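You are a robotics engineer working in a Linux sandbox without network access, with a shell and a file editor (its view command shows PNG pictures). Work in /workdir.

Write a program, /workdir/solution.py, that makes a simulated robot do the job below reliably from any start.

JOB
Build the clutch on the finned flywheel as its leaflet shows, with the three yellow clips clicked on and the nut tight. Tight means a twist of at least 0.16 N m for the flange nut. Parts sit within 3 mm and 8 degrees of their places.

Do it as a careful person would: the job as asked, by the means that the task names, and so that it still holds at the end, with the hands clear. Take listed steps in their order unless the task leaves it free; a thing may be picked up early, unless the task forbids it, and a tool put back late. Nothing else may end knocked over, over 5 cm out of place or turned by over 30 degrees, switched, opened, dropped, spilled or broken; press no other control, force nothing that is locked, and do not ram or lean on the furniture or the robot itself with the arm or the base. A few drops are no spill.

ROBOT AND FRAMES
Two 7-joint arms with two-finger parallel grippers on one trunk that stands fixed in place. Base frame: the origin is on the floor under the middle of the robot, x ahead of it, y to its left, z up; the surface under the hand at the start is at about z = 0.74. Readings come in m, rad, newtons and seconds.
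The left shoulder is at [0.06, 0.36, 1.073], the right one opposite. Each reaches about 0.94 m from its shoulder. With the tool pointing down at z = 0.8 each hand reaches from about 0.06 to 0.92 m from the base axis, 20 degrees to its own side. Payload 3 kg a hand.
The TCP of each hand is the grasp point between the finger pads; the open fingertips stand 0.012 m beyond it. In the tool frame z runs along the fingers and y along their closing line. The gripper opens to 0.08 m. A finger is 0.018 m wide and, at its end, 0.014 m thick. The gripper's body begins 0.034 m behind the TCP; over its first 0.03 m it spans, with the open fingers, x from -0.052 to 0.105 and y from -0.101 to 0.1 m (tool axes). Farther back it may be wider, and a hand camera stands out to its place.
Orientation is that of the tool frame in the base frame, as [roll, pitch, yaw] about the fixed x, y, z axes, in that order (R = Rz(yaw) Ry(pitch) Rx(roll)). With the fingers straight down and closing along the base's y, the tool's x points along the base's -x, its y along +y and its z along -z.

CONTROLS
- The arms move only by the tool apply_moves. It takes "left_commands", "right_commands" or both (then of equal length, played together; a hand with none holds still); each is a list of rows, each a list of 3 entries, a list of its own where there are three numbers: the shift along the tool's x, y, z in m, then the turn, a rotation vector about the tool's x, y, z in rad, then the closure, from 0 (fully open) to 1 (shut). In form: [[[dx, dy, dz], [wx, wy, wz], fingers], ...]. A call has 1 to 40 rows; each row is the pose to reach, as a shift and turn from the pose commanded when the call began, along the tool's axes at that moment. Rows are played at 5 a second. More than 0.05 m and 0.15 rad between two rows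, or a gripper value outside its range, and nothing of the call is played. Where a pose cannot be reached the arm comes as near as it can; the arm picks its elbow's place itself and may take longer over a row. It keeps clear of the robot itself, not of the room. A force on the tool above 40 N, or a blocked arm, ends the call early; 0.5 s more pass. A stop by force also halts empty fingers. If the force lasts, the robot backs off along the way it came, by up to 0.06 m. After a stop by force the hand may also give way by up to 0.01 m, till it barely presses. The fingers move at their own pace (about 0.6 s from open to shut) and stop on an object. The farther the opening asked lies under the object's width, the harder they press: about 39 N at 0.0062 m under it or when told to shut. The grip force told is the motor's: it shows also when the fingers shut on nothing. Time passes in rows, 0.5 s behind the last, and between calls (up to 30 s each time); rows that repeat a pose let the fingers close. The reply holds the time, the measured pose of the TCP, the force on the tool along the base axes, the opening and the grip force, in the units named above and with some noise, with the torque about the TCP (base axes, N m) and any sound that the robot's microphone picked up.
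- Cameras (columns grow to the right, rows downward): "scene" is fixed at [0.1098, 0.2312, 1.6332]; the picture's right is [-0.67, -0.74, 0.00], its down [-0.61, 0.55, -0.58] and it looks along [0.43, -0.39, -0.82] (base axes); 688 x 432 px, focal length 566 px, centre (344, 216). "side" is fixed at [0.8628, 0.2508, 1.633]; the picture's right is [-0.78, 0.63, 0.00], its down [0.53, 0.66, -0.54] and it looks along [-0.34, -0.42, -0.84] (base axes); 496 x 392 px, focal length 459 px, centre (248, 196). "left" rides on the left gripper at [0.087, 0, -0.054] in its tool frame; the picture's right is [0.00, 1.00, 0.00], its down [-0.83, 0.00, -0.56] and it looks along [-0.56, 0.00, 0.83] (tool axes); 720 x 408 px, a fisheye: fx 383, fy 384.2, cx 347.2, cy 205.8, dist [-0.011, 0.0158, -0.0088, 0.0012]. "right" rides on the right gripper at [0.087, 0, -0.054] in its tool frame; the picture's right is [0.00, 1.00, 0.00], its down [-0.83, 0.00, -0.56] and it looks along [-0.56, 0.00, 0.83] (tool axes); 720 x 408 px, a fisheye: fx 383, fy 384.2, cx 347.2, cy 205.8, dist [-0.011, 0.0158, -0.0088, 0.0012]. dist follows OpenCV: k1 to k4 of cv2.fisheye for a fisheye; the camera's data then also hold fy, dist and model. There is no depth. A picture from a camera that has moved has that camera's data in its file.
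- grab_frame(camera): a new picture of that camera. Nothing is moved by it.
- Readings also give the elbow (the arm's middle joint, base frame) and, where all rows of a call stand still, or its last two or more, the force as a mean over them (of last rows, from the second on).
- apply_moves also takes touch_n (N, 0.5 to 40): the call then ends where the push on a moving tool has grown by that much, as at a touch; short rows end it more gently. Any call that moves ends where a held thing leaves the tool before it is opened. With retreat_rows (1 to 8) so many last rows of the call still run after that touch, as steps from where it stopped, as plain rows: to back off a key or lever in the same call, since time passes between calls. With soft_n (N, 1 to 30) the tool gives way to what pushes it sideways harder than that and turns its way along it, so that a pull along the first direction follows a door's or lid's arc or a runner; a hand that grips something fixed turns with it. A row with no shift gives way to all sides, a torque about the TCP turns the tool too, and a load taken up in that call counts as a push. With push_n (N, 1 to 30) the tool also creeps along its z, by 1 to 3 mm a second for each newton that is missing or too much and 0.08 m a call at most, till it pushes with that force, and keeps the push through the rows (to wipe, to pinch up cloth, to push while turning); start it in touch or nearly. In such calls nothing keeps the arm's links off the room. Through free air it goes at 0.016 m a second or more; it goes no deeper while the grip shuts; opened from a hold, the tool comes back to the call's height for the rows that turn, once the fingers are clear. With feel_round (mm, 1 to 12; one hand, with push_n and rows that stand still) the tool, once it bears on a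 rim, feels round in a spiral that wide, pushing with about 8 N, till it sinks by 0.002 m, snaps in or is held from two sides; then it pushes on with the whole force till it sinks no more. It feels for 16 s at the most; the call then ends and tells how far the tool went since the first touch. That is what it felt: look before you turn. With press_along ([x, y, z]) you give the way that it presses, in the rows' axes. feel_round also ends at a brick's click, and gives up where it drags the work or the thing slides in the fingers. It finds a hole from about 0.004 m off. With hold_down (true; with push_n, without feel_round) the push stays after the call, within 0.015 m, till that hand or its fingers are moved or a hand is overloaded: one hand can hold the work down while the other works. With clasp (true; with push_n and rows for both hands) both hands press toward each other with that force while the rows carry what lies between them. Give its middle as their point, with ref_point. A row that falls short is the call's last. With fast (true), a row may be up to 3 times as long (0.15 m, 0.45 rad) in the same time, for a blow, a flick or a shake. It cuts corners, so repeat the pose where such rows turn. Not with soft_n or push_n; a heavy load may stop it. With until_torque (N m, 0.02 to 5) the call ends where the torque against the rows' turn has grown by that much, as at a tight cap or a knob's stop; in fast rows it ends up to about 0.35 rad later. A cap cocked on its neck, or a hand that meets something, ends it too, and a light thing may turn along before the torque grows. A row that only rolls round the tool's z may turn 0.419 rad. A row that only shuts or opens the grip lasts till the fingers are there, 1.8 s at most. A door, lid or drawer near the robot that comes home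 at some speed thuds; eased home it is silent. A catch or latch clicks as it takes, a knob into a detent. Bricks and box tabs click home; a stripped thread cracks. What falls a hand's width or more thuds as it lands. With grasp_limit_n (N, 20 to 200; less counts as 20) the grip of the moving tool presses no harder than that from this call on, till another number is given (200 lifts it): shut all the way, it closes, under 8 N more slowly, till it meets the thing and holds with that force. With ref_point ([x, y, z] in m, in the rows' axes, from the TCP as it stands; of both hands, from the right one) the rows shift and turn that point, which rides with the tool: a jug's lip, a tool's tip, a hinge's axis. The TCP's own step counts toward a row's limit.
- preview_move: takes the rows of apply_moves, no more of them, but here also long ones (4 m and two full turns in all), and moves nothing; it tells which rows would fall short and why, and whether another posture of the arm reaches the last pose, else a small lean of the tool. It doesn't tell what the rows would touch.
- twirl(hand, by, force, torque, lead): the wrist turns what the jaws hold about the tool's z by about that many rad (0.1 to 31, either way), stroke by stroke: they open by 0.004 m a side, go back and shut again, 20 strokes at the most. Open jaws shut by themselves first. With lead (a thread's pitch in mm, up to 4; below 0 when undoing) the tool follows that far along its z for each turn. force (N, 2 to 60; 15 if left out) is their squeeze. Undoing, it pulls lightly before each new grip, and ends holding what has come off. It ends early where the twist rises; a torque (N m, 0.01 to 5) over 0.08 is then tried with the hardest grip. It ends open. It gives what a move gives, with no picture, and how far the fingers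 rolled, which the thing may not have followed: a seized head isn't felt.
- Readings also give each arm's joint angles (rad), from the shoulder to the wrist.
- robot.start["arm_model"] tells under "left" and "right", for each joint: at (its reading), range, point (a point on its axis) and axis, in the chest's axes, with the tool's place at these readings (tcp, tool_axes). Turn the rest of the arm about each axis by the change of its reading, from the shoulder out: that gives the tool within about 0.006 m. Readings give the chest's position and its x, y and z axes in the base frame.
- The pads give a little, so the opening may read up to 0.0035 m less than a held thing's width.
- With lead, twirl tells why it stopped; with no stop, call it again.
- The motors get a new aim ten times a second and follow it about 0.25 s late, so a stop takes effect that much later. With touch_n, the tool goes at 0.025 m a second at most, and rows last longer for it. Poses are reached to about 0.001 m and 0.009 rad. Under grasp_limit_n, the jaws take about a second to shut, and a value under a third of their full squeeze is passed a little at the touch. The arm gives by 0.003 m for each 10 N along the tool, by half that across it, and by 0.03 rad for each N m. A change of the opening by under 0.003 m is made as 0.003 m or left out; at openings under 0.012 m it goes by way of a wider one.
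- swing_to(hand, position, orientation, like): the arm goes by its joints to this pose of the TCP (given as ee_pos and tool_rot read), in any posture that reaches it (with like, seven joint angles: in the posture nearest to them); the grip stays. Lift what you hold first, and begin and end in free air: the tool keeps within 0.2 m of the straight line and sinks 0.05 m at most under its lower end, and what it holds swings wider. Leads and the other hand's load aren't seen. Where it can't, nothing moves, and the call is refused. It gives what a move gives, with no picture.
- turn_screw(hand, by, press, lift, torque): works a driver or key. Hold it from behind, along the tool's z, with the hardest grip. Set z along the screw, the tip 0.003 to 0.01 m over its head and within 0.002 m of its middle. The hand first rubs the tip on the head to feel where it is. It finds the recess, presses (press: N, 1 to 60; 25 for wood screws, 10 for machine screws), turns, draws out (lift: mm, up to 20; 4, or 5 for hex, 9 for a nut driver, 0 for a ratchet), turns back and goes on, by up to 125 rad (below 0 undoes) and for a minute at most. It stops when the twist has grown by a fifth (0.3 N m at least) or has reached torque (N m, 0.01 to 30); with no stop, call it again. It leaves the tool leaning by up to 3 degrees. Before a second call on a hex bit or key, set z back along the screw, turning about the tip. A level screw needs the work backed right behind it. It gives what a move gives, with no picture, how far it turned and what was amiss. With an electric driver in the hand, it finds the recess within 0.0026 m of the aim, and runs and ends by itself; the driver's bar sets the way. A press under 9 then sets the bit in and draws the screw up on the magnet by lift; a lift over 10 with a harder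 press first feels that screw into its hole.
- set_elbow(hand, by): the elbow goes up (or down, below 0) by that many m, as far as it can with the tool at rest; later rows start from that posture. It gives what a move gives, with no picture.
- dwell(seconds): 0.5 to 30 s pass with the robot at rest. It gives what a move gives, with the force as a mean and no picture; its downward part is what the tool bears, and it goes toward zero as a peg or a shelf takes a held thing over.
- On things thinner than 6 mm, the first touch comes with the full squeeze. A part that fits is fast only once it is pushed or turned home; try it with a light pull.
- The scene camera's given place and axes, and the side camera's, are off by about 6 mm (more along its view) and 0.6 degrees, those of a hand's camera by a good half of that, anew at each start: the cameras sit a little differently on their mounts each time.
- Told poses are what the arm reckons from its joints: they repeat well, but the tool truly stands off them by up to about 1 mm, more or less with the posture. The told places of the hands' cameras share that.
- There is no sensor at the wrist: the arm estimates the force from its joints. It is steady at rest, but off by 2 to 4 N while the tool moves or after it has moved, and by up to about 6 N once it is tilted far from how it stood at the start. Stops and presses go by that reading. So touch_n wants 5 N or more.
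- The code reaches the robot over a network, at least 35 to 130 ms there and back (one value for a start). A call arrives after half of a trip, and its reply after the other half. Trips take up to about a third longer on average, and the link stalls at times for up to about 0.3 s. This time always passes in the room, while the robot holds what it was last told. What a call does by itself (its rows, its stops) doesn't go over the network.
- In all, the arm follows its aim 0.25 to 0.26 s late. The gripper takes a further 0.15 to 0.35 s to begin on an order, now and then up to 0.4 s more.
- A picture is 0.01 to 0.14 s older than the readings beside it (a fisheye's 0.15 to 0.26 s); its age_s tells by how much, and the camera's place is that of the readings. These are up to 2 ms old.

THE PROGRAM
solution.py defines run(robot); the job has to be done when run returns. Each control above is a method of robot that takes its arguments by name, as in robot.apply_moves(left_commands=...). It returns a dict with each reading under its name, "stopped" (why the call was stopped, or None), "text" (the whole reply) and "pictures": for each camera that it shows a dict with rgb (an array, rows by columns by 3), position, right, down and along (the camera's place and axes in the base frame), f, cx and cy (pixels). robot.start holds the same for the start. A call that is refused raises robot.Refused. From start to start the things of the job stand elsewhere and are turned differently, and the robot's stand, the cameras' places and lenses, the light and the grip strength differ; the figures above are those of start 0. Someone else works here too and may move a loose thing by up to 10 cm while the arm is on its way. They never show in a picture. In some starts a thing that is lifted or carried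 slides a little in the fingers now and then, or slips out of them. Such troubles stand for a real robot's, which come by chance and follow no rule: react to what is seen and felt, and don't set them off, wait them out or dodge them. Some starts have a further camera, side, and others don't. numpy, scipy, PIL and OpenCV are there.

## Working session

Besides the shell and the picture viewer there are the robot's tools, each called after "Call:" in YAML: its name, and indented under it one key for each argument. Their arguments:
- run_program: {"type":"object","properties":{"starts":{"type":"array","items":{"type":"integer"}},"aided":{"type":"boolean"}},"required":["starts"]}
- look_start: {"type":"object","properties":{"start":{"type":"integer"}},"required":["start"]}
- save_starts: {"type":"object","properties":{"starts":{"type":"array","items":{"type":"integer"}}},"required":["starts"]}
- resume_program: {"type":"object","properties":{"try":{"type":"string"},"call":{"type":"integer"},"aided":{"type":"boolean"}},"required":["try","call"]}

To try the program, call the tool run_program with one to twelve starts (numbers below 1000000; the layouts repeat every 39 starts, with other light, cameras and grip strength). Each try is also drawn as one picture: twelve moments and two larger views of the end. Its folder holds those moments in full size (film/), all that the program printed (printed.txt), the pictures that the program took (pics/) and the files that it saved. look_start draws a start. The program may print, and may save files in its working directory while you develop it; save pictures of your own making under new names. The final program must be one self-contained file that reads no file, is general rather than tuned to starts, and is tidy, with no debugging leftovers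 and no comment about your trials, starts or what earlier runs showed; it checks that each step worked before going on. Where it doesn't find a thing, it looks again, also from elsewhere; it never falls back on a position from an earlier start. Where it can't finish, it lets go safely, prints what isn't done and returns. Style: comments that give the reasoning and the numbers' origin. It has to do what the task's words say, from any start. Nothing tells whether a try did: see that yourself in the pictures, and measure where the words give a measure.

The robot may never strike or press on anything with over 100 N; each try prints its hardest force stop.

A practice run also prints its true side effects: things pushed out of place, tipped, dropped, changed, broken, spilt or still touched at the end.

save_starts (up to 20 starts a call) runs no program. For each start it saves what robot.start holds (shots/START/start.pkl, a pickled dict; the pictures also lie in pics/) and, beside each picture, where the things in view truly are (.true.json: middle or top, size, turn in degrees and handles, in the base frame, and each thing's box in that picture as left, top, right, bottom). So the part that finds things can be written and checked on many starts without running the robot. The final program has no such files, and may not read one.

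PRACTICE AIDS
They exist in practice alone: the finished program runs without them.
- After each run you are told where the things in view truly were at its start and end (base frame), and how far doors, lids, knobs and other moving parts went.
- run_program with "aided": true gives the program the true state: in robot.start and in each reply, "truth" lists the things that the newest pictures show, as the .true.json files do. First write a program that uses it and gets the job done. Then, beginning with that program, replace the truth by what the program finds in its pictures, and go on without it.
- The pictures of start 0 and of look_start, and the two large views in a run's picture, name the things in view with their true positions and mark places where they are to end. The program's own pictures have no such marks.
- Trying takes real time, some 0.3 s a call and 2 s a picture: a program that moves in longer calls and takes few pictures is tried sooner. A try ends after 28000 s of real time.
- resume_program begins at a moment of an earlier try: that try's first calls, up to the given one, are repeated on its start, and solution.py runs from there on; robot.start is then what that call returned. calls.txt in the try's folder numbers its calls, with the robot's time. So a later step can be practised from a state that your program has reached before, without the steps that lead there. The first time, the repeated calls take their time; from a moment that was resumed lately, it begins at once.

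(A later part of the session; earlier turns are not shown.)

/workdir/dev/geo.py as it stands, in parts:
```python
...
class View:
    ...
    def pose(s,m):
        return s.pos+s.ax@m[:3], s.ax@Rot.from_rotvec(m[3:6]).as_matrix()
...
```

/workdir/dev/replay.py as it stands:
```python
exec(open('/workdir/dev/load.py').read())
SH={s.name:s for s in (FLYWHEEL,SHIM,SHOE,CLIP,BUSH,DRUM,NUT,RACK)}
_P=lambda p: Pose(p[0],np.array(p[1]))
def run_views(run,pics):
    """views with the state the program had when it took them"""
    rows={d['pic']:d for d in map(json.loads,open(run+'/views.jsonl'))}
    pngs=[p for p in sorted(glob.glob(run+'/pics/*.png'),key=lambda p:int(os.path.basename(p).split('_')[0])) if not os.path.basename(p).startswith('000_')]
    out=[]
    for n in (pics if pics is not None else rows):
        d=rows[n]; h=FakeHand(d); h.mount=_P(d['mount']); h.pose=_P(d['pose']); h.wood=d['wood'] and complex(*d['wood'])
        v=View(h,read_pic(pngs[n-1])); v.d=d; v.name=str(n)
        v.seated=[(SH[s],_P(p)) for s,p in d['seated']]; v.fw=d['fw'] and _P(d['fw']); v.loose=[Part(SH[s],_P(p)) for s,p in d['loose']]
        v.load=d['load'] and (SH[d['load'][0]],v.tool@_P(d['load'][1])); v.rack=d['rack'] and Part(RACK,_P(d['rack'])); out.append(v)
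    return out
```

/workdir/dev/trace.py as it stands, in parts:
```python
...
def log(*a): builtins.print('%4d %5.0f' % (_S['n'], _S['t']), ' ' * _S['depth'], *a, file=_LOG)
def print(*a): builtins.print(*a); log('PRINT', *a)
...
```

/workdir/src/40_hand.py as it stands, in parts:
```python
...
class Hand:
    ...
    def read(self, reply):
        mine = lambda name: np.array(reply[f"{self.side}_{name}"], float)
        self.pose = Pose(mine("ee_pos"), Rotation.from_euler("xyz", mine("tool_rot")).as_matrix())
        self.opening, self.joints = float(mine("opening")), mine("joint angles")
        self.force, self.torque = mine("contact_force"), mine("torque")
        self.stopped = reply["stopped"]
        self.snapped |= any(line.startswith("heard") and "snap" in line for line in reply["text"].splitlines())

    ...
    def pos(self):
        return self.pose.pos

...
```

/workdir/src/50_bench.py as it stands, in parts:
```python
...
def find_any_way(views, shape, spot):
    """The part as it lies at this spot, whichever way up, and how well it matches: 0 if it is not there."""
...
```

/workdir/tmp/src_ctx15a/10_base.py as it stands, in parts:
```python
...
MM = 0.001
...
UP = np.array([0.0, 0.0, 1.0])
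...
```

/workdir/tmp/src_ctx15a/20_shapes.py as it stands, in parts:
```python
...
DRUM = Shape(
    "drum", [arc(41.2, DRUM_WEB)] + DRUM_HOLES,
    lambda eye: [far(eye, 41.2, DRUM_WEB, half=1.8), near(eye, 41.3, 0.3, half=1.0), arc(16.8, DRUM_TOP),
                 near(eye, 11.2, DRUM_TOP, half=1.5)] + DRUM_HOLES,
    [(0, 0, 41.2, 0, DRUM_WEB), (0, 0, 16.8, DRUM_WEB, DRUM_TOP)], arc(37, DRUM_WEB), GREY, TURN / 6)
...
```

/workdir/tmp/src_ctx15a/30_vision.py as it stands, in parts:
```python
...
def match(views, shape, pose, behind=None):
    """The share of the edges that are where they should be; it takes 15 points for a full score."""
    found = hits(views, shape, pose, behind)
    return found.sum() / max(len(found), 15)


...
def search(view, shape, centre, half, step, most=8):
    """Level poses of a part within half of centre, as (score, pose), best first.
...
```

```bash
cd /workdir && cat tmp/v.py tmp/z.py tmp/s1.py; sed -n 982,1380p runs/068_start194/log.txt | grep "look ->" | sed -n 28,45p
```

```text
exec(open('/workdir/dev/replay.py').read())
run=sys.argv[1]; pics=[int(x) for x in sys.argv[2:]]
vs=run_views('runs/'+run,pics)
dev_sheet('tmp/v.png',[dev_draw(v,[],sc=1,tag=v.name) for v in vs],2)
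# z.py half scale cols run:pic ... : crops round the flywheel with the assembly's edges
exec(open('/workdir/dev/replay.py').read())
half,sc,cols=map(int,sys.argv[1:4]); ims=[]
for a in sys.argv[4:]:
    r,p=a.split(':'); v=run_views('runs/'+r,[int(p)])[0]
    ims.append(dev_draw(v,[],v.fw((0,0,0.045)),half,sc,a[4:]))
dev_sheet('tmp/v.png',ims,cols)
import sys
exec(open('/workdir/dev/replay.py').read())
run,sh,x,y=sys.argv[1:5]; pics=list(map(int,sys.argv[5:]))
vs=run_views('runs/'+run,pics); sh=SH[sh]; spot=np.array([float(x)*MM,float(y)*MM,vs[0].d['level']])
for v in vs:
    if apart(v.fw.pos,spot)>0.05: Part(assembly(v.seated),v.fw).hide_in(v)
    for o in v.loose:
        if not (o.shape is sh and apart(o.middle,spot)<0.05): o.hide_in(v)
p,me=find_any_way(vs,sh,spot); print(p.pose.pos,p.pose.tilt,me,[round(match([v],sh,p.pose),2) for v in vs], 'low',(p.rims()[:,2].min()-spot[2])/MM)
tiles=[]
for v in vs:
    c=v.project(spot+0.01*UP).astype(int); img=np.clip(np.exp(v.image)-12,0,255).astype(np.uint8); S=3; H=90
    big=cv2.resize(img,None,fx=S,fy=S,interpolation=cv2.INTER_CUBIC); raw=big.copy()
    e=visible_edges(v,sh,p.pose); g=v.misses(e,2)[0]
    for q,gg in zip(v.project(e[:,:3]),g): cv2.circle(big,tuple(((q+0.5)*S).astype(int)),1,(0,255,0) if abs(gg)<1 else (255,0,0),-1)
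    cr=lambda im: cv2.getRectSubPix(im,(2*H*S,2*H*S),(float(c[0]*S),float(c[1]*S)))
    tiles.append(np.vstack([cr(raw),cr(big)]))
cv2.imwrite('tmp/v.png',np.hstack(tiles)[...,::-1])
 805  1015    look -> pic 202 yaw 0.00 lean -0.00
 808  1018    look -> pic 203 yaw 0.00 lean -0.00
 811  1021    look -> pic 204 yaw 0.00 lean -0.00
 814  1024    look -> pic 205 yaw 0.00 lean 0.00
 817  1027    look -> pic 206 yaw 0.00 lean 0.00
 820  1030    look -> pic 207 yaw -0.00 lean 0.00
 824  1041     look -> pic 208 yaw -0.78 lean 0.00
 827  1045     look -> pic 209 yaw 0.52 lean -0.00
 830  1049     look -> pic 210 yaw 1.83 lean 0.00
 835  1086     look -> pic 211 yaw -0.26 lean 0.30
 840  1095     look -> pic 212 yaw 1.57 lean 0.30
 845  1113   look -> pic 213 yaw 0.73 lean 0.00
 848  1117    look -> pic 214 yaw 0.73 lean 0.00
 851  1120    look -> pic 215 yaw 1.43 lean 0.00
 853  1122     look -> pic 216 yaw 1.43 lean 0.00
 858  1130    look -> pic 217 yaw -0.00 lean 0.00
 861  1132    look -> pic 218 yaw -0.00 lean -0.00
 864  1136    look -> pic 219 yaw -0.00 lean 0.00
```

```bash
cd /workdir && cat src/30_vision.py
```

```text
# ---------------------------------------------------------------------------
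# Pictures
# ---------------------------------------------------------------------------

TIP = 12 * MM           # the fingertips stand this far beyond the TCP
WIDE = 80 * MM
UPRIGHT = 0.25          # a part that is tilted by more has fallen over, or leans on something


def box(xs, ys, zs):
    """The corners, in m, of a box that is given in mm."""
    return np.array([(x, y, z) for x in xs for y in ys for z in zs], float) * MM


def camera_pose(picture):
    axes = np.array([picture["right"], picture["down"], picture["along"]]).T
    return Pose(picture["position"], Rotation.from_matrix(axes).as_matrix())


class View:
    """One picture of a hand's fisheye camera."""

    def __init__(self, hand, picture):
        self.hand, self.tool, self.opening = hand, hand.pose, hand.opening
        self.focal = np.array([picture["f"], picture.get("fy", picture["f"])])
        self.centre = np.array([picture["cx"], picture["cy"]])
        self.dist = np.append(np.asarray(picture["dist"])[::-1], 1.0)
        # In logarithms an edge is as strong in shade as in light; the 12 grey
        # levels that are added keep the grain of black areas from counting.
        smooth = cv2.GaussianBlur(picture["rgb"].astype(np.float32), (0, 0), 0.7)
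        self.image = np.log(smooth + 12)
        tone = np.log(cv2.GaussianBlur(smooth, (0, 0), 0.7) + 3)
        self.chroma = tone[..., :2] - tone[..., 1:]     # red over green, and green over blue
        # Pixels that may be measured: all but the border and the fingers, whose pads and roots are boxes in mm.
        self.clear = np.zeros(smooth.shape[:2], np.uint8)
        self.clear[3:-3, 3:-3] = 1
        half = self.opening / 2 / MM
        for s in (1, -1):
            pad = box((-9, 9), (s * half, s * (half + 14)), (-7, 11))
            root = box((-11, 11), (s * (half + 14), s * (half + 27)), (-27,))
            self.cover(self.tool(pad))
            self.cover(self.tool(np.vstack([box((-9, 9), (s * (half + 6), s * (half + 15)), (-6,)), root])))

    @property
    def camera(self):
        return self.tool @ self.hand.mount

    def project(self, points):
        """Pixels of points in the base frame, by OpenCV's fisheye model."""
        q = self.camera.inverse()(points)
        r = np.hypot(q[..., 0], q[..., 1]) + 1e-12
        angle = np.arctan2(r, q[..., 2])
        return q[..., :2] * (angle * np.polyval(self.dist, angle ** 2) / r)[..., None] * self.focal + self.centre

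    def cover(self, points):
        """Leave out of all measurements what lies behind these points, with 2 pixels for the blur."""
        hull = cv2.convexHull(np.round(self.project(points)).astype(np.int32))
        cv2.fillConvexPoly(self.clear, hull, 0)
        cv2.polylines(self.clear, [hull], True, 0, 5)

    @staticmethod
    def sample(image, pixels, smooth=cv2.INTER_LINEAR):
        grid = np.atleast_2d(pixels[..., 0]), np.atleast_2d(pixels[..., 1])
        values = cv2.remap(image, *(g.astype(np.float32) for g in grid), smooth)
        return values.reshape(pixels.shape[:-1] + image.shape[2:])

    def shows(self, pixels):
        return self.sample(self.clear, pixels, cv2.INTER_NEAREST) > 0

    def colour(self, pixels=None):
        """The chroma at these pixels, or at all, as one complex number.

        A camera's cast adds the same to every chroma, so it is taken out by comparing with the table's.
        """
        chroma = self.chroma if pixels is None else self.sample(self.chroma, pixels)
        return 1 + (chroma @ (1, 1j) - self.hand.wood) / WOOD_CHROMA

    def tinted(self, pixels, colour):
        """Whether the pixels are of this colour. Shade deepens a strong one, which does not count against it."""
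        (tint, leeway), seen = colour, self.colour(pixels)
        if abs(tint) > 1.5:
            seen /= np.maximum(abs(seen / tint), 1)
        return self.shows(pixels) & (abs(seen - tint) < leeway)

    def wooden(self, pixels):
        return self.tinted(pixels, WOOD) | self.tinted(pixels, SHADED_WOOD)

    def misses(self, edges, reach):
        """Look across each edge for its image, up to reach pixels either way.

        Returns how far off it lies (NaN where there is none), and by how many
        pixels a shift of the point along the base axes would close that gap.
        """
        points = edges[:, :3]
        pixels = self.project(points)
        slope = np.stack([self.project(points + 1e-5 * e) - pixels for e in np.eye(3)], axis=2) / 1e-5
        along = np.einsum("nij,nj->ni", slope, edges[:, 3:])
        along /= np.linalg.norm(along, axis=1, keepdims=True) + 1e-9
        across = along[:, ::-1] * (1, -1)
        steps = np.arange(-reach - 1, reach + 1.1, 0.5)
        track = pixels[:, None] + steps[:, None] * across[:, None]
        # Three tracks side by side calm the grain.
        profile = sum(self.sample(self.image, track + s * along[:, None], cv2.INTER_CUBIC) for s in (-1, 0, 1)) / 3
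        grey = np.exp(profile)
        change = np.linalg.norm(grey[:, 2:] - grey[:, :-2], axis=2) / grey.mean(axis=(1, 2))[:, None]
        before, here, after = change[:, :-2], change[:, 1:-1], change[:, 2:]
        steps = steps[2:-2]
        # Of several edges take a strong and near one; 0.05 is twice the grain.
        merit = np.where((here >= before) & (here > after) & (here > 0.05),
                         np.minimum(here, 0.3) * np.exp(-(steps / reach) ** 2), 0)
        best = np.arange(len(points)), merit.argmax(axis=1)
        # A parabola through the peak places it to a fraction of a pixel.
        bend = before[best] - 2 * here[best] + after[best]
        gap = steps[best[1]] + 0.25 * (before[best] - after[best]) / np.minimum(bend, -1e-9)
        return np.where(merit[best] > 0, gap, np.nan), np.einsum("ni,nij->nj", across, slope)


def corners(shape, pose):
    """For each cylinder of a part, the points round its two rims."""
    rim = np.array([heading(a) for a in np.arange(24) * TURN / 24])
    return [pose(np.vstack([rim * radius + (x, y, z) for z in (low, high)]))
            for x, y, radius, low, high in shape.solids]


def visible_edges(view, shape, pose, behind=None, every=False):
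    """The part's edges that this picture can show, in the base frame.

    behind is another (shape, pose) that may hide some of them.
    """
    eye = pose.inverse()(view.camera.pos)
    edges = shape.edges(eye, every or pose.tilt > UPRIGHT)
    edges = moved(edges[~hidden(edges[:, :3], eye, shape.solids)], pose)
    if behind:
        back = behind[1].inverse()
        edges = edges[~hidden(back(edges[:, :3]), back(view.camera.pos), behind[0].solids)]
    return edges[view.shows(view.project(edges[:, :3]))] if len(edges) else edges


def solve(rows, gaps, prior, reach):
    """Least squares in which stray edges count little; unknowns are in units of their spread."""
    step = np.zeros(len(prior))
    for scale in (reach, reach / 2, max(reach / 4, 0.5), max(reach / 4, 0.5)):
        # Neighbouring points of an edge err alike, so each counts as good to 1 px.
        weight = 1 / (1 + ((gaps - rows @ step) / scale) ** 2)
        step = np.linalg.solve(rows.T @ (rows * weight[:, None]) + np.eye(len(prior)),
                               rows.T @ (gaps * weight) - prior)
    return step


def spread(shift, height=0.0, tilt=0.0, turn=0.0):
    """How far a pose may be off, in mm and rad, as a matrix in the base axes."""
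    return np.diag([shift * MM, shift * MM, height * MM, tilt, tilt, turn])


def hits(views, shape, pose, behind=None, every=False):
    """For each point on the part's edges, whether the pictures show it within a pixel of its place."""
    return np.concatenate([[]] + [abs(view.misses(edges, 2)[0]) < 1 for view in views
                                  if len(edges := visible_edges(view, shape, pose, behind, every))])


def match(views, shape, pose, behind=None):
    """The share of the edges that are where they should be; it takes 15 points for a full score."""
    found = hits(views, shape, pose, behind)
    return found.sum() / max(len(found), 15)


def likeliest(views, shape, poses, behind=None):
    return max(poses, key=lambda pose: match(views, shape, pose, behind), default=None)


def evidence(views, shape, pose):
    """Edges found less edges missed. Of two attitudes with one outline, it favours that which explains the holes."""
    return np.sum(2 * hits(views, shape, pose, every=True) - 1)


def fit(views, shape, pose, doubt, reaches=(5, 3, 2, 2), behind=None):
    """Move a part's pose, within the doubt (see spread), till its edges lie on those pictured.

    reaches says for each round how many pixels away an edge is still looked for.
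    """
    total = np.zeros(6)
    for reach in reaches:
        rows, gaps = [np.zeros((0, 6))], [np.zeros(0)]
        for view in views:
            edges = visible_edges(view, shape, pose, behind)
            if len(edges):
                gap, pull = view.misses(edges, reach)
                found = ~np.isnan(gap)
                rows.append(np.c_[pull, np.cross(edges[:, :3] - pose.pos, pull)][found] @ doubt)
                gaps.append(gap[found])
        step = solve(np.vstack(rows), np.concatenate(gaps), total, reach)
        total += step
        pose = pose.nudged(doubt @ step)
    return pose


def refit(view, shape, pose, doubt, way):
    """Fit a part that is probably still at this pose, but may have moved by some mm along this way.

    Another place has to match clearly better, since one edge of a part may pass for the next.
    """
    poses = [fit([view], shape, Pose(pose.pos + slide * MM * way, pose.axes), doubt) for slide in (0, -3, 3, -6, 6)]
    return max(poses, key=lambda p: match([view], shape, p) + 0.12 * (p is poses[0]))


def search(view, shape, centre, half, step, most=8):
    """Level poses of a part within half of centre, as (score, pose), best first.

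    The picture is redrawn as seen from above at the height of the part's top
    face, where that face has the same outline wherever it lies. Edges are
    compared by direction alone, as glare can make a dark part a bright one.
    """
    size = fft.next_fast_len(int(2 * (half + shape.radius) / step) + 4)
    offsets = (np.arange(size) - size // 2) * step
    x, y = np.meshgrid(centre[0] + offsets, centre[1] + offsets, indexing="ij")
    pixels = view.project(np.stack([x, y, np.full_like(x, centre[2] + shape.face[0, 2])], axis=-1))
    above = cv2.GaussianBlur(view.sample(view.image, pixels), (0, 0), 0.8)
    slope = cv2.Sobel(above, -1, 0, 1, scale=1 / 8) + 1j * cv2.Sobel(above, -1, 1, 0, scale=1 / 8)
    field = (slope ** 2).sum(axis=2)      # squaring makes opposite directions equal
    # Any edge well above the grain, 0.04, counts alike.
    field *= ndimage.binary_erosion(view.shows(pixels), iterations=2) / (abs(field) + 0.04 ** 2)
    spectrum = fft.fft2(field.astype(np.complex64))
    # From one turn to the next, the part's rim moves by 2.5 steps, which the blur bridges.
    turns = max(1, int(shape.period * shape.radius / (2.5 * step)))
    best, best_yaw = np.zeros((size, size)), np.zeros((size, size))
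    for yaw in np.arange(turns) * shape.period / turns:
        edges = moved(shape.face - np.r_[shape.middle, 0, 0, 0], Pose.flat((0, 0, 0), yaw))
        pattern = np.zeros((size, size), np.complex64)
        np.add.at(pattern, tuple(np.round(edges[:, :2].T / step).astype(int)), -(edges[:, 3] + 1j * edges[:, 4]) ** 2)
        score = fft.ifft2(spectrum * fft.fft2(pattern).conj()).real / len(edges)
        best_yaw[score > best] = yaw
        best = np.maximum(best, score)
    best[np.maximum(abs(x - centre[0]), abs(y - centre[1])) > half] = 0
    # The score is about the share of the outline that shows; a quarter makes a place worth a fit.
    peaks = np.argwhere((best > 0.25) & (best == ndimage.maximum_filter(best, int(shape.radius / step) | 1)))
    peaks = sorted(map(tuple, peaks), key=lambda p: -best[p])[:most]
    return [(best[p], Pose.flat((x[p], y[p], centre[2]), best_yaw[p]) @ Pose(-shape.middle)) for p in peaks]


def turn_to_match(views, shape, pose):
    """Try a round part's turn in steps of 2 degrees, for its pins or holes."""
    return likeliest(views, shape, [Pose.flat(pose.pos, yaw) for yaw in np.arange(0, shape.period, np.radians(2))])


def pad_edges(view):
    """Straight edges of the black finger pads: a target fixed to the tool (mm, as pictured).

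    They run so that the pad lies on the same side of each.
    """
    half, edges = view.opening / 2 / MM, []
    for s in (1, -1):
        ends = [[(9, s * (half + 2), 9.4), (9, s * (half + 9.5), 9.4)],
                [(9, s * (half + 9.15), 9), (9, s * (half + 9.15), -5)],
                [(-9, s * (half + 8), -5.45), (-9, s * (half + 1), -5.45)]]
        edges += [line(*pair[::s], count=7) for pair in ends]
    return moved(np.vstack(edges), view.tool)


def find_pads(hand, view):
    """First correction of a camera's place: of all shifts up to 13 mm, the one that fits the pads.

    That is four times its usual error. A shift scores by how much darker it is just inside the edges than outside.
    """
    edges = pad_edges(view)
    along = view.project(edges[:, :3] + 1e-4 * edges[:, 3:]) - view.project(edges[:, :3])
    inward = along[:, ::-1] * (-1, 1) / np.linalg.norm(along, axis=1, keepdims=True)
    steps = np.arange(-13, 13.1, 0.5) * MM
    shifts = np.stack(np.meshgrid(steps, steps, steps[::2]), axis=-1).reshape(-1, 3)
    grey, scores = view.image.mean(axis=2), []
    for some in np.array_split(shifts, 16):
        pixels = view.project(edges[:, :3] - (some @ view.camera.axes.T)[:, None])
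        darker = view.sample(grey, pixels - 2 * inward) - view.sample(grey, pixels + 2 * inward)
        scores.append((np.clip(darker, -0.2, 0.4) * (pixels[..., 1] < len(grey) - 3)).sum(axis=1))
    hand.mount = hand.mount @ Pose(shifts[np.concatenate(scores).argmax()])
    calibrate(hand, [view], reaches=(3, 2, 2))


def calibrate(hand, views, shape=None, pose=None, reaches=(6, 4, 3, 2, 2)):
    """Correct the place of a hand's camera on its mount.

    The finger pads fix it near the TCP. A part that was pictured from several
    sides also fixes its aim; that part's pose is found along with it.
    """
    # The unknowns are the mount, the part's pose and a shift for each picture. The mount is off by some 3 mm
    # and 0.35 degrees; told poses, by 0.2 mm between nearby postures.
    scale = np.r_[[3 * MM] * 3, [0.006] * 3, np.diag(spread(10, 3, 0, 0.1)), [0.2 * MM] * 3 * len(views)]
    total = np.zeros(len(scale))
    total[:6] = np.r_[hand.mount.pos - hand.told_mount.pos,
                      Rotation.from_matrix(hand.mount.axes @ hand.told_mount.axes.T).as_rotvec()] / scale[:6]
    for reach in reaches:
        rows, gaps = [], []
        for i, view in enumerate(views):
            own = slice(12 + 3 * i, 15 + 3 * i)
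            targets = [(pad_edges(view), None)]
            if shape:
                here = Pose(pose.pos + (total * scale)[own], pose.axes)
                targets.append((visible_edges(view, shape, here), here))
            for edges, here in targets:
                if not len(edges):
                    continue
                gap, pull = view.misses(edges, reach)
                row = np.zeros((len(gap), len(scale)))
                row[:, :3] = -pull @ view.tool.axes
                row[:, 3:6] = -np.cross(edges[:, :3] - view.camera.pos, pull) @ view.tool.axes
                if here:
                    row[:, 6:12] = np.c_[pull, np.cross(edges[:, :3] - here.pos, pull)]
                    row[:, own] = pull
                rows.append(row[~np.isnan(gap)] * scale)
                gaps.append(gap[~np.isnan(gap)])
        step = solve(np.vstack(rows), np.concatenate(gaps), total, reach)
        total += step
        hand.mount = hand.mount.nudged((step * scale)[:6])
        if shape:
            pose = pose.nudged((step * scale)[6:12])
    return pose
```

```bash
cd /workdir && python3 tmp/v.py 068_start194 208 209 210 213 214 215; cat dev/replay.py
```

```text
exec(open('/workdir/dev/load.py').read())
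SH={s.name:s for s in (FLYWHEEL,SHIM,SHOE,CLIP,BUSH,DRUM,NUT,RACK)}
_P=lambda p: Pose(p[0],np.array(p[1]))
def run_views(run,pics):
    """views with the state the program had when it took them"""
    rows={d['pic']:d for d in map(json.loads,open(run+'/views.jsonl'))}
    pngs=[p for p in sorted(glob.glob(run+'/pics/*.png'),key=lambda p:int(os.path.basename(p).split('_')[0])) if not os.path.basename(p).startswith('000_')]
    out=[]
    for n in (pics if pics is not None else rows):
        d=rows[n]; h=FakeHand(d); h.mount=_P(d['mount']); h.pose=_P(d['pose']); h.wood=d['wood'] and complex(*d['wood'])
        v=View(h,read_pic(pngs[n-1])); v.d=d; v.name=str(n)
        v.seated=[(SH[s],_P(p)) for s,p in d['seated']]; v.fw=d['fw'] and _P(d['fw']); v.loose=[Part(SH[s],_P(p)) for s,p in d['loose']]
        v.load=d['load'] and (SH[d['load'][0]],v.tool@_P(d['load'][1])); v.rack=d['rack'] and Part(RACK,_P(d['rack'])); out.append(v)
    return out
```

View /workdir/tmp/v.png

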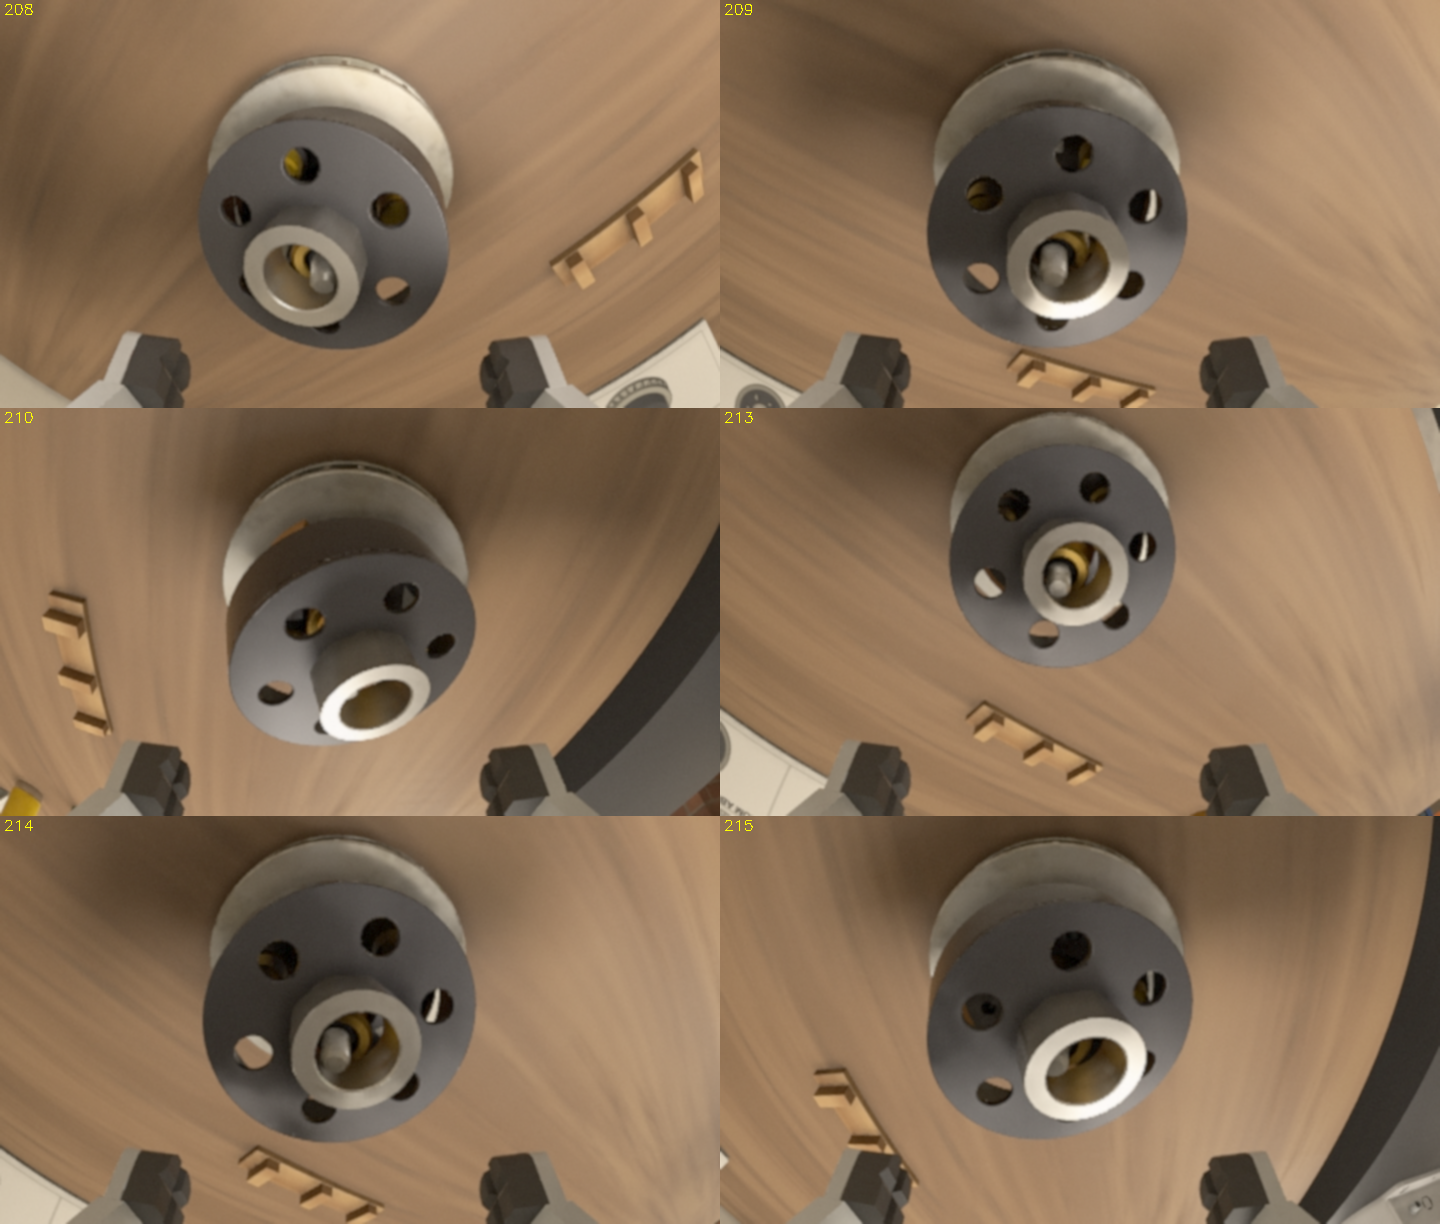

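```bash
cd /workdir && cat > tmp/d1.py <<'E'
import sys,time
exec(open('/workdir/dev/replay.py').read())
import re
for run in sys.argv[1:]:
    lines=open('runs/%s/log.txt'%run).read().split('\n'); sets=[]
    for i,l in enumerate(lines):
        if 'find_fallen spots' in l and i+1<len(lines) and "study ['drum']" in lines[i+1]:
            pics=[]
            for m in lines[i+2:]:
                if 'study ->' in m: break
                if 'look -> pic' in m: pics.append(int(re.search(r'pic (\d+)',m).group(1)))
            sets.append((pics,m))
    for pics,m in sets[:5]:
        vs=run_views('runs/'+run,pics)
        if not vs: continue
        place=np.append(vs[0].fw.pos[:2],vs[0].d['level'])
        print(run,pics,m[10:90])
        for h in (22,30,38):
            t=time.time(); p,me=find_any_way(vs,DRUM,place+h*MM*UP)
            print('   ',h,((p.pose.pos-place)/MM).round(1),'t%.2f merit %.2f'%(p.pose.tilt,me),[round(match([v],DRUM,p.pose),2) for v in vs],'%.1fs'%(time.time()-t))
E
python3 tmp/d1.py 068_start194 068_start195
```

```text
068_start194 [208, 209, 210]     study -> None
    22 [-1.2 -1.7 39.4] t0.27 merit 0.87 [np.float64(0.92), np.float64(0.78), np.float64(0.9)] 6.5s
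    30 [-1.2 -1.7 39.4] t0.27 merit 0.87 [np.float64(0.92), np.float64(0.78), np.float64(0.9)] 6.6s
    38 [-1.2 -1.7 39.4] t0.27 merit 0.86 [np.float64(0.93), np.float64(0.77), np.float64(0.88)] 6.4s
068_start194 [251, 252, 253]     study -> None
    22 [-1.3 -1.  39.4] t0.27 merit 0.88 [np.float64(0.94), np.float64(0.79), np.float64(0.9)] 6.3s
    30 [-1.3 -1.  39.4] t0.27 merit 0.88 [np.float64(0.93), np.float64(0.8), np.float64(0.9)] 6.2s
    38 [-1.3 -1.  39.4] t0.27 merit 0.87 [np.float64(0.91), np.float64(0.8), np.float64(0.89)] 5.9s
068_start194 [297, 298, 299]     study -> None
    22 [-0.9 -1.8 39.4] t0.27 merit 0.88 [np.float64(0.94), np.float64(0.79), np.float64(0.89)] 6.6s
    30 [-0.9 -1.8 39.4] t0.27 merit 0.88 [np.float64(0.94), np.float64(0.79), np.float64(0.9)] 6.9s
    38 [-0.9 -1.8 39.4] t0.27 merit 0.88 [np.float64(0.95), np.float64(0.78), np.float64(0.89)] 6.7s
068_start194 [337, 338, 339]     study -> None
    22 [-1.4 -1.9 39.3] t0.27 merit 0.86 [np.float64(0.94), np.float64(0.74), np.float64(0.9)] 7.4s
    30 [-1.4 -1.9 39.3] t0.27 merit 0.86 [np.float64(0.94), np.float64(0.74), np.float64(0.9)] 7.2s
    38 [-13.3  -3.6  88. ] t1.55 merit 0.00 [np.float64(0.17), np.float64(0.0), np.float64(0.37)] 6.7s
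068_start194 [378, 379, 380]     study -> None
    22 [-1.8 -1.4 39.2] t0.27 merit 0.90 [np.float64(0.96), np.float64(0.85), np.float64(0.89)] 7.2s
    30 [-1.8 -1.4 39.2] t0.27 merit 0.90 [np.float64(0.96), np.float64(0.84), np.float64(0.89)] 7.2s
    38 [-1.8 -1.4 39.2] t0.27 merit 0.88 [np.float64(0.93), np.float64(0.85), np.float64(0.86)] 7.1s
068_start195 [231, 232, 233]     study -> None
    22 [-0.7  1.8 39.5] t0.29 merit 0.90 [np.float64(0.94), np.float64(0.95), np.float64(0.82)] 7.1s
    30 [-0.7  1.8 39.5] t0.29 merit 0.90 [np.float64(0.93), np.float64(0.96), np.float64(0.83)] 7.3s
    38 [-0.7  1.8 39.5] t0.29 merit 0.90 [np.float64(0.93), np.float64(0.96), np.float64(0.83)] 7.5s
068_start195 [278, 279, 280]     study -> None
    22 [-0.2  2.2 39.4] t0.29 merit 0.89 [np.float64(0.96), np.float64(0.95), np.float64(0.77)] 7.4s
    30 [-0.2  2.2 39.5] t0.29 merit 0.89 [np.float64(0.96), np.float64(0.95), np.float64(0.76)] 7.1s
    38 [-0.2  2.2 39.5] t0.29 merit 0.89 [np.float64(0.96), np.float64(0.95), np.float64(0.76)] 7.4s
068_start195 [319, 320, 321]     study -> None
    22 [ 0.4  2.2 39.5] t0.29 merit 0.89 [np.float64(0.96), np.float64(0.93), np.float64(0.77)] 7.3s
    30 [ 0.4  2.2 39.5] t0.29 merit 0.89 [np.float64(0.96), np.float64(0.94), np.float64(0.77)] 7.4s
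    38 [ 0.4  2.2 39.5] t0.29 merit 0.89 [np.float64(0.96), np.float64(0.94), np.float64(0.77)] 7.0s
068_start195 [363, 364, 365]     study -> None
    22 [-0.6  1.3 39.2] t0.29 merit 0.89 [np.float64(0.95), np.float64(0.95), np.float64(0.79)] 6.9s
    30 [-0.6  1.3 39.2] t0.29 merit 0.90 [np.float64(0.96), np.float64(0.96), np.float64(0.77)] 7.3s
    38 [-0.6  1.3 39.2] t0.29 merit 0.90 [np.float64(0.96), np.float64(0.96), np.float64(0.78)] 6.9s
068_start195 [401, 402, 403]     study -> None
    22 [-0.3  2.3 39.4] t0.29 merit 0.88 [np.float64(0.9), np.float64(0.94), np.float64(0.8)] 7.2s
    30 [-0.3  2.3 39.4] t0.29 merit 0.88 [np.float64(0.92), np.float64(0.94), np.float64(0.79)] 7.0s
    38 [-0.3  2.3 39.5] t0.29 merit 0.88 [np.float64(0.91), np.float64(0.94), np.float64(0.79)] 6.7s
```

```bash
cd /workdir && sed -n 1991,2152p runs/068_start195/log.txt | grep -v "route ->" | awk '/find_fallen/{f=1} f' | cut -c1-200 | tail -70
```

```text
1605  2099   find_fallen spots [[806.0, -64.0], [806.0, -186.0], [402.0, -121.0], [910.0, 102.0], [949.0, 105.0], [988.0, 98.0], [1018.0, 118.0], [1027.0, -420.0], [1009.0, 230.0], [948.0, -524.0], [1
1605  2099    study ['drum'] [ 450.  -147.4]
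1606  2108     . r [370.1 -89.6 250.3] o79.9 g0 F [2.5, 0.3, 1.2] Tz 0.2 e-367  
1607  2110     . r [ 449.2 -147.4  109.9] o79.9 g0 F [0.7, 0.3, 0.4] Tz 0.27 e-299 swing 
1609  2111     look -> pic 444 yaw -0.79 lean -0.00
1610  2114     . r [ 449.6 -147.1  110.2] o79.9 g0 F [1.6, 0.5, 0.8] Tz 0.16 e-300 swing 
1612  2115     look -> pic 445 yaw 0.52 lean -0.00
1613  2117     . r [ 450.2 -147.2  110.2] o79.9 g0 F [1.0, -1.2, 0.4] Tz -0.03 e-300 swing 
1615  2118     look -> pic 446 yaw 1.83 lean -0.00
1615  2118       any_way drum [ 475.  -147.4] [ 456.4 -149.7   94.1] y-57.0 t1.48 merit 0.00 m0.27
1615  2118       any_way drum [ 462.5 -125.8] [ 446.3 -163.5   61.3] y-91.8 t2.17 merit 0.00 m0.31
1615  2118       any_way drum [ 437.5 -125.8] [ 428.6 -137.    39.6] y-104.4 t0.29 merit 0.87 m0.87
1615  2118       any_way drum [ 425.  -147.4] [ 408.  -154.3   68.3] y-116.6 t2.11 merit 0.00 m0.27
1615  2118       any_way drum [ 437.5 -169.1] [ 429.8 -178.2   75.7] y-96.1 t2.10 merit 0.00 m0.17
1615  2118       any_way drum [ 462.5 -169.1] [ 438.2 -169.4   52.7] y-87.5 t1.88 merit 0.00 m0.23
1615  2118    study -> drum [ 428.6 -137.    39.6] y-104.4 t0.29 ax [ 0.21 -0.2   0.96] 
1615  2118   fetch drum
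1615  2118    take drum [ 428.6 -137.    39.6] y-104.4 t0.29 right yaw 2.39 lean -0.70 feel 0
1616  2150     . r [ 450.3 -147.3  110.2] o43.9 g0 F [0.9, -1.0, 0.1] Tz -0.04 e-300  
1617  2151     . r [ 450.2 -147.4  140.4] o43.9 g0 F [1.3, 0.6, 0.3] Tz -0.11 e-312  
1618  2153     . r [ 418.  -127.   100.5] o43.9 g0 F [0.6, -1.3, 0.6] Tz 0.04 e-263 swing 
1619  2154     . r [ 412.3 -122.   110.5] o43.9 g0 F [0.8, 0.6, 0.9] Tz -0.06 e-268  
1621  2155     look -> pic 447 yaw 2.39 lean -0.70
1622  2156     . r [ 417.4 -126.5  101.7] o43.9 g0 F [0.6, 0.3, 2.0] Tz -0.13 e-264  
1623  2158     . r [ 430.3 -138.3   80.2] o43.9 g0 F [-0.8, 0.5, 1.6] Tz 0.11 e-254 {'touch_n': 8} 
1624  2160     . r [ 430.4 -138.3   80.2] o33.3 g37 F [-0.6, 0.5, 1.6] Tz 0.05 e-255  
1626  2161     look -> pic 448 yaw 2.39 lean -0.70
1626  2161       refit drum [-0.2 -0.1 -0.2] m0.91
1627  2162     . r [ 421.2 -129.3   95.5] o33.3 g37 F [-1.1, 0.2, 0.8] Tz 0.07 e-261  
1627  2162    put_down drum
1628  2164      . r [ 421.4 -130.   133. ] o23.4 g0 F [0.3, 1.1, 1.0] Tz -0.27 e-284  ['stopped in row 4 (right hand): the held thing left the tool; the commanded pose is now the measured one']
1628  2164  PRINT Setback 11: the drum has left the fingers.
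1629  2165  . r [ 421.4 -129.8  133.2] o31.0 g0 F [0.1, 1.0, 1.0] Tz -0.24 e-284  
1629  2165  prepare 
```

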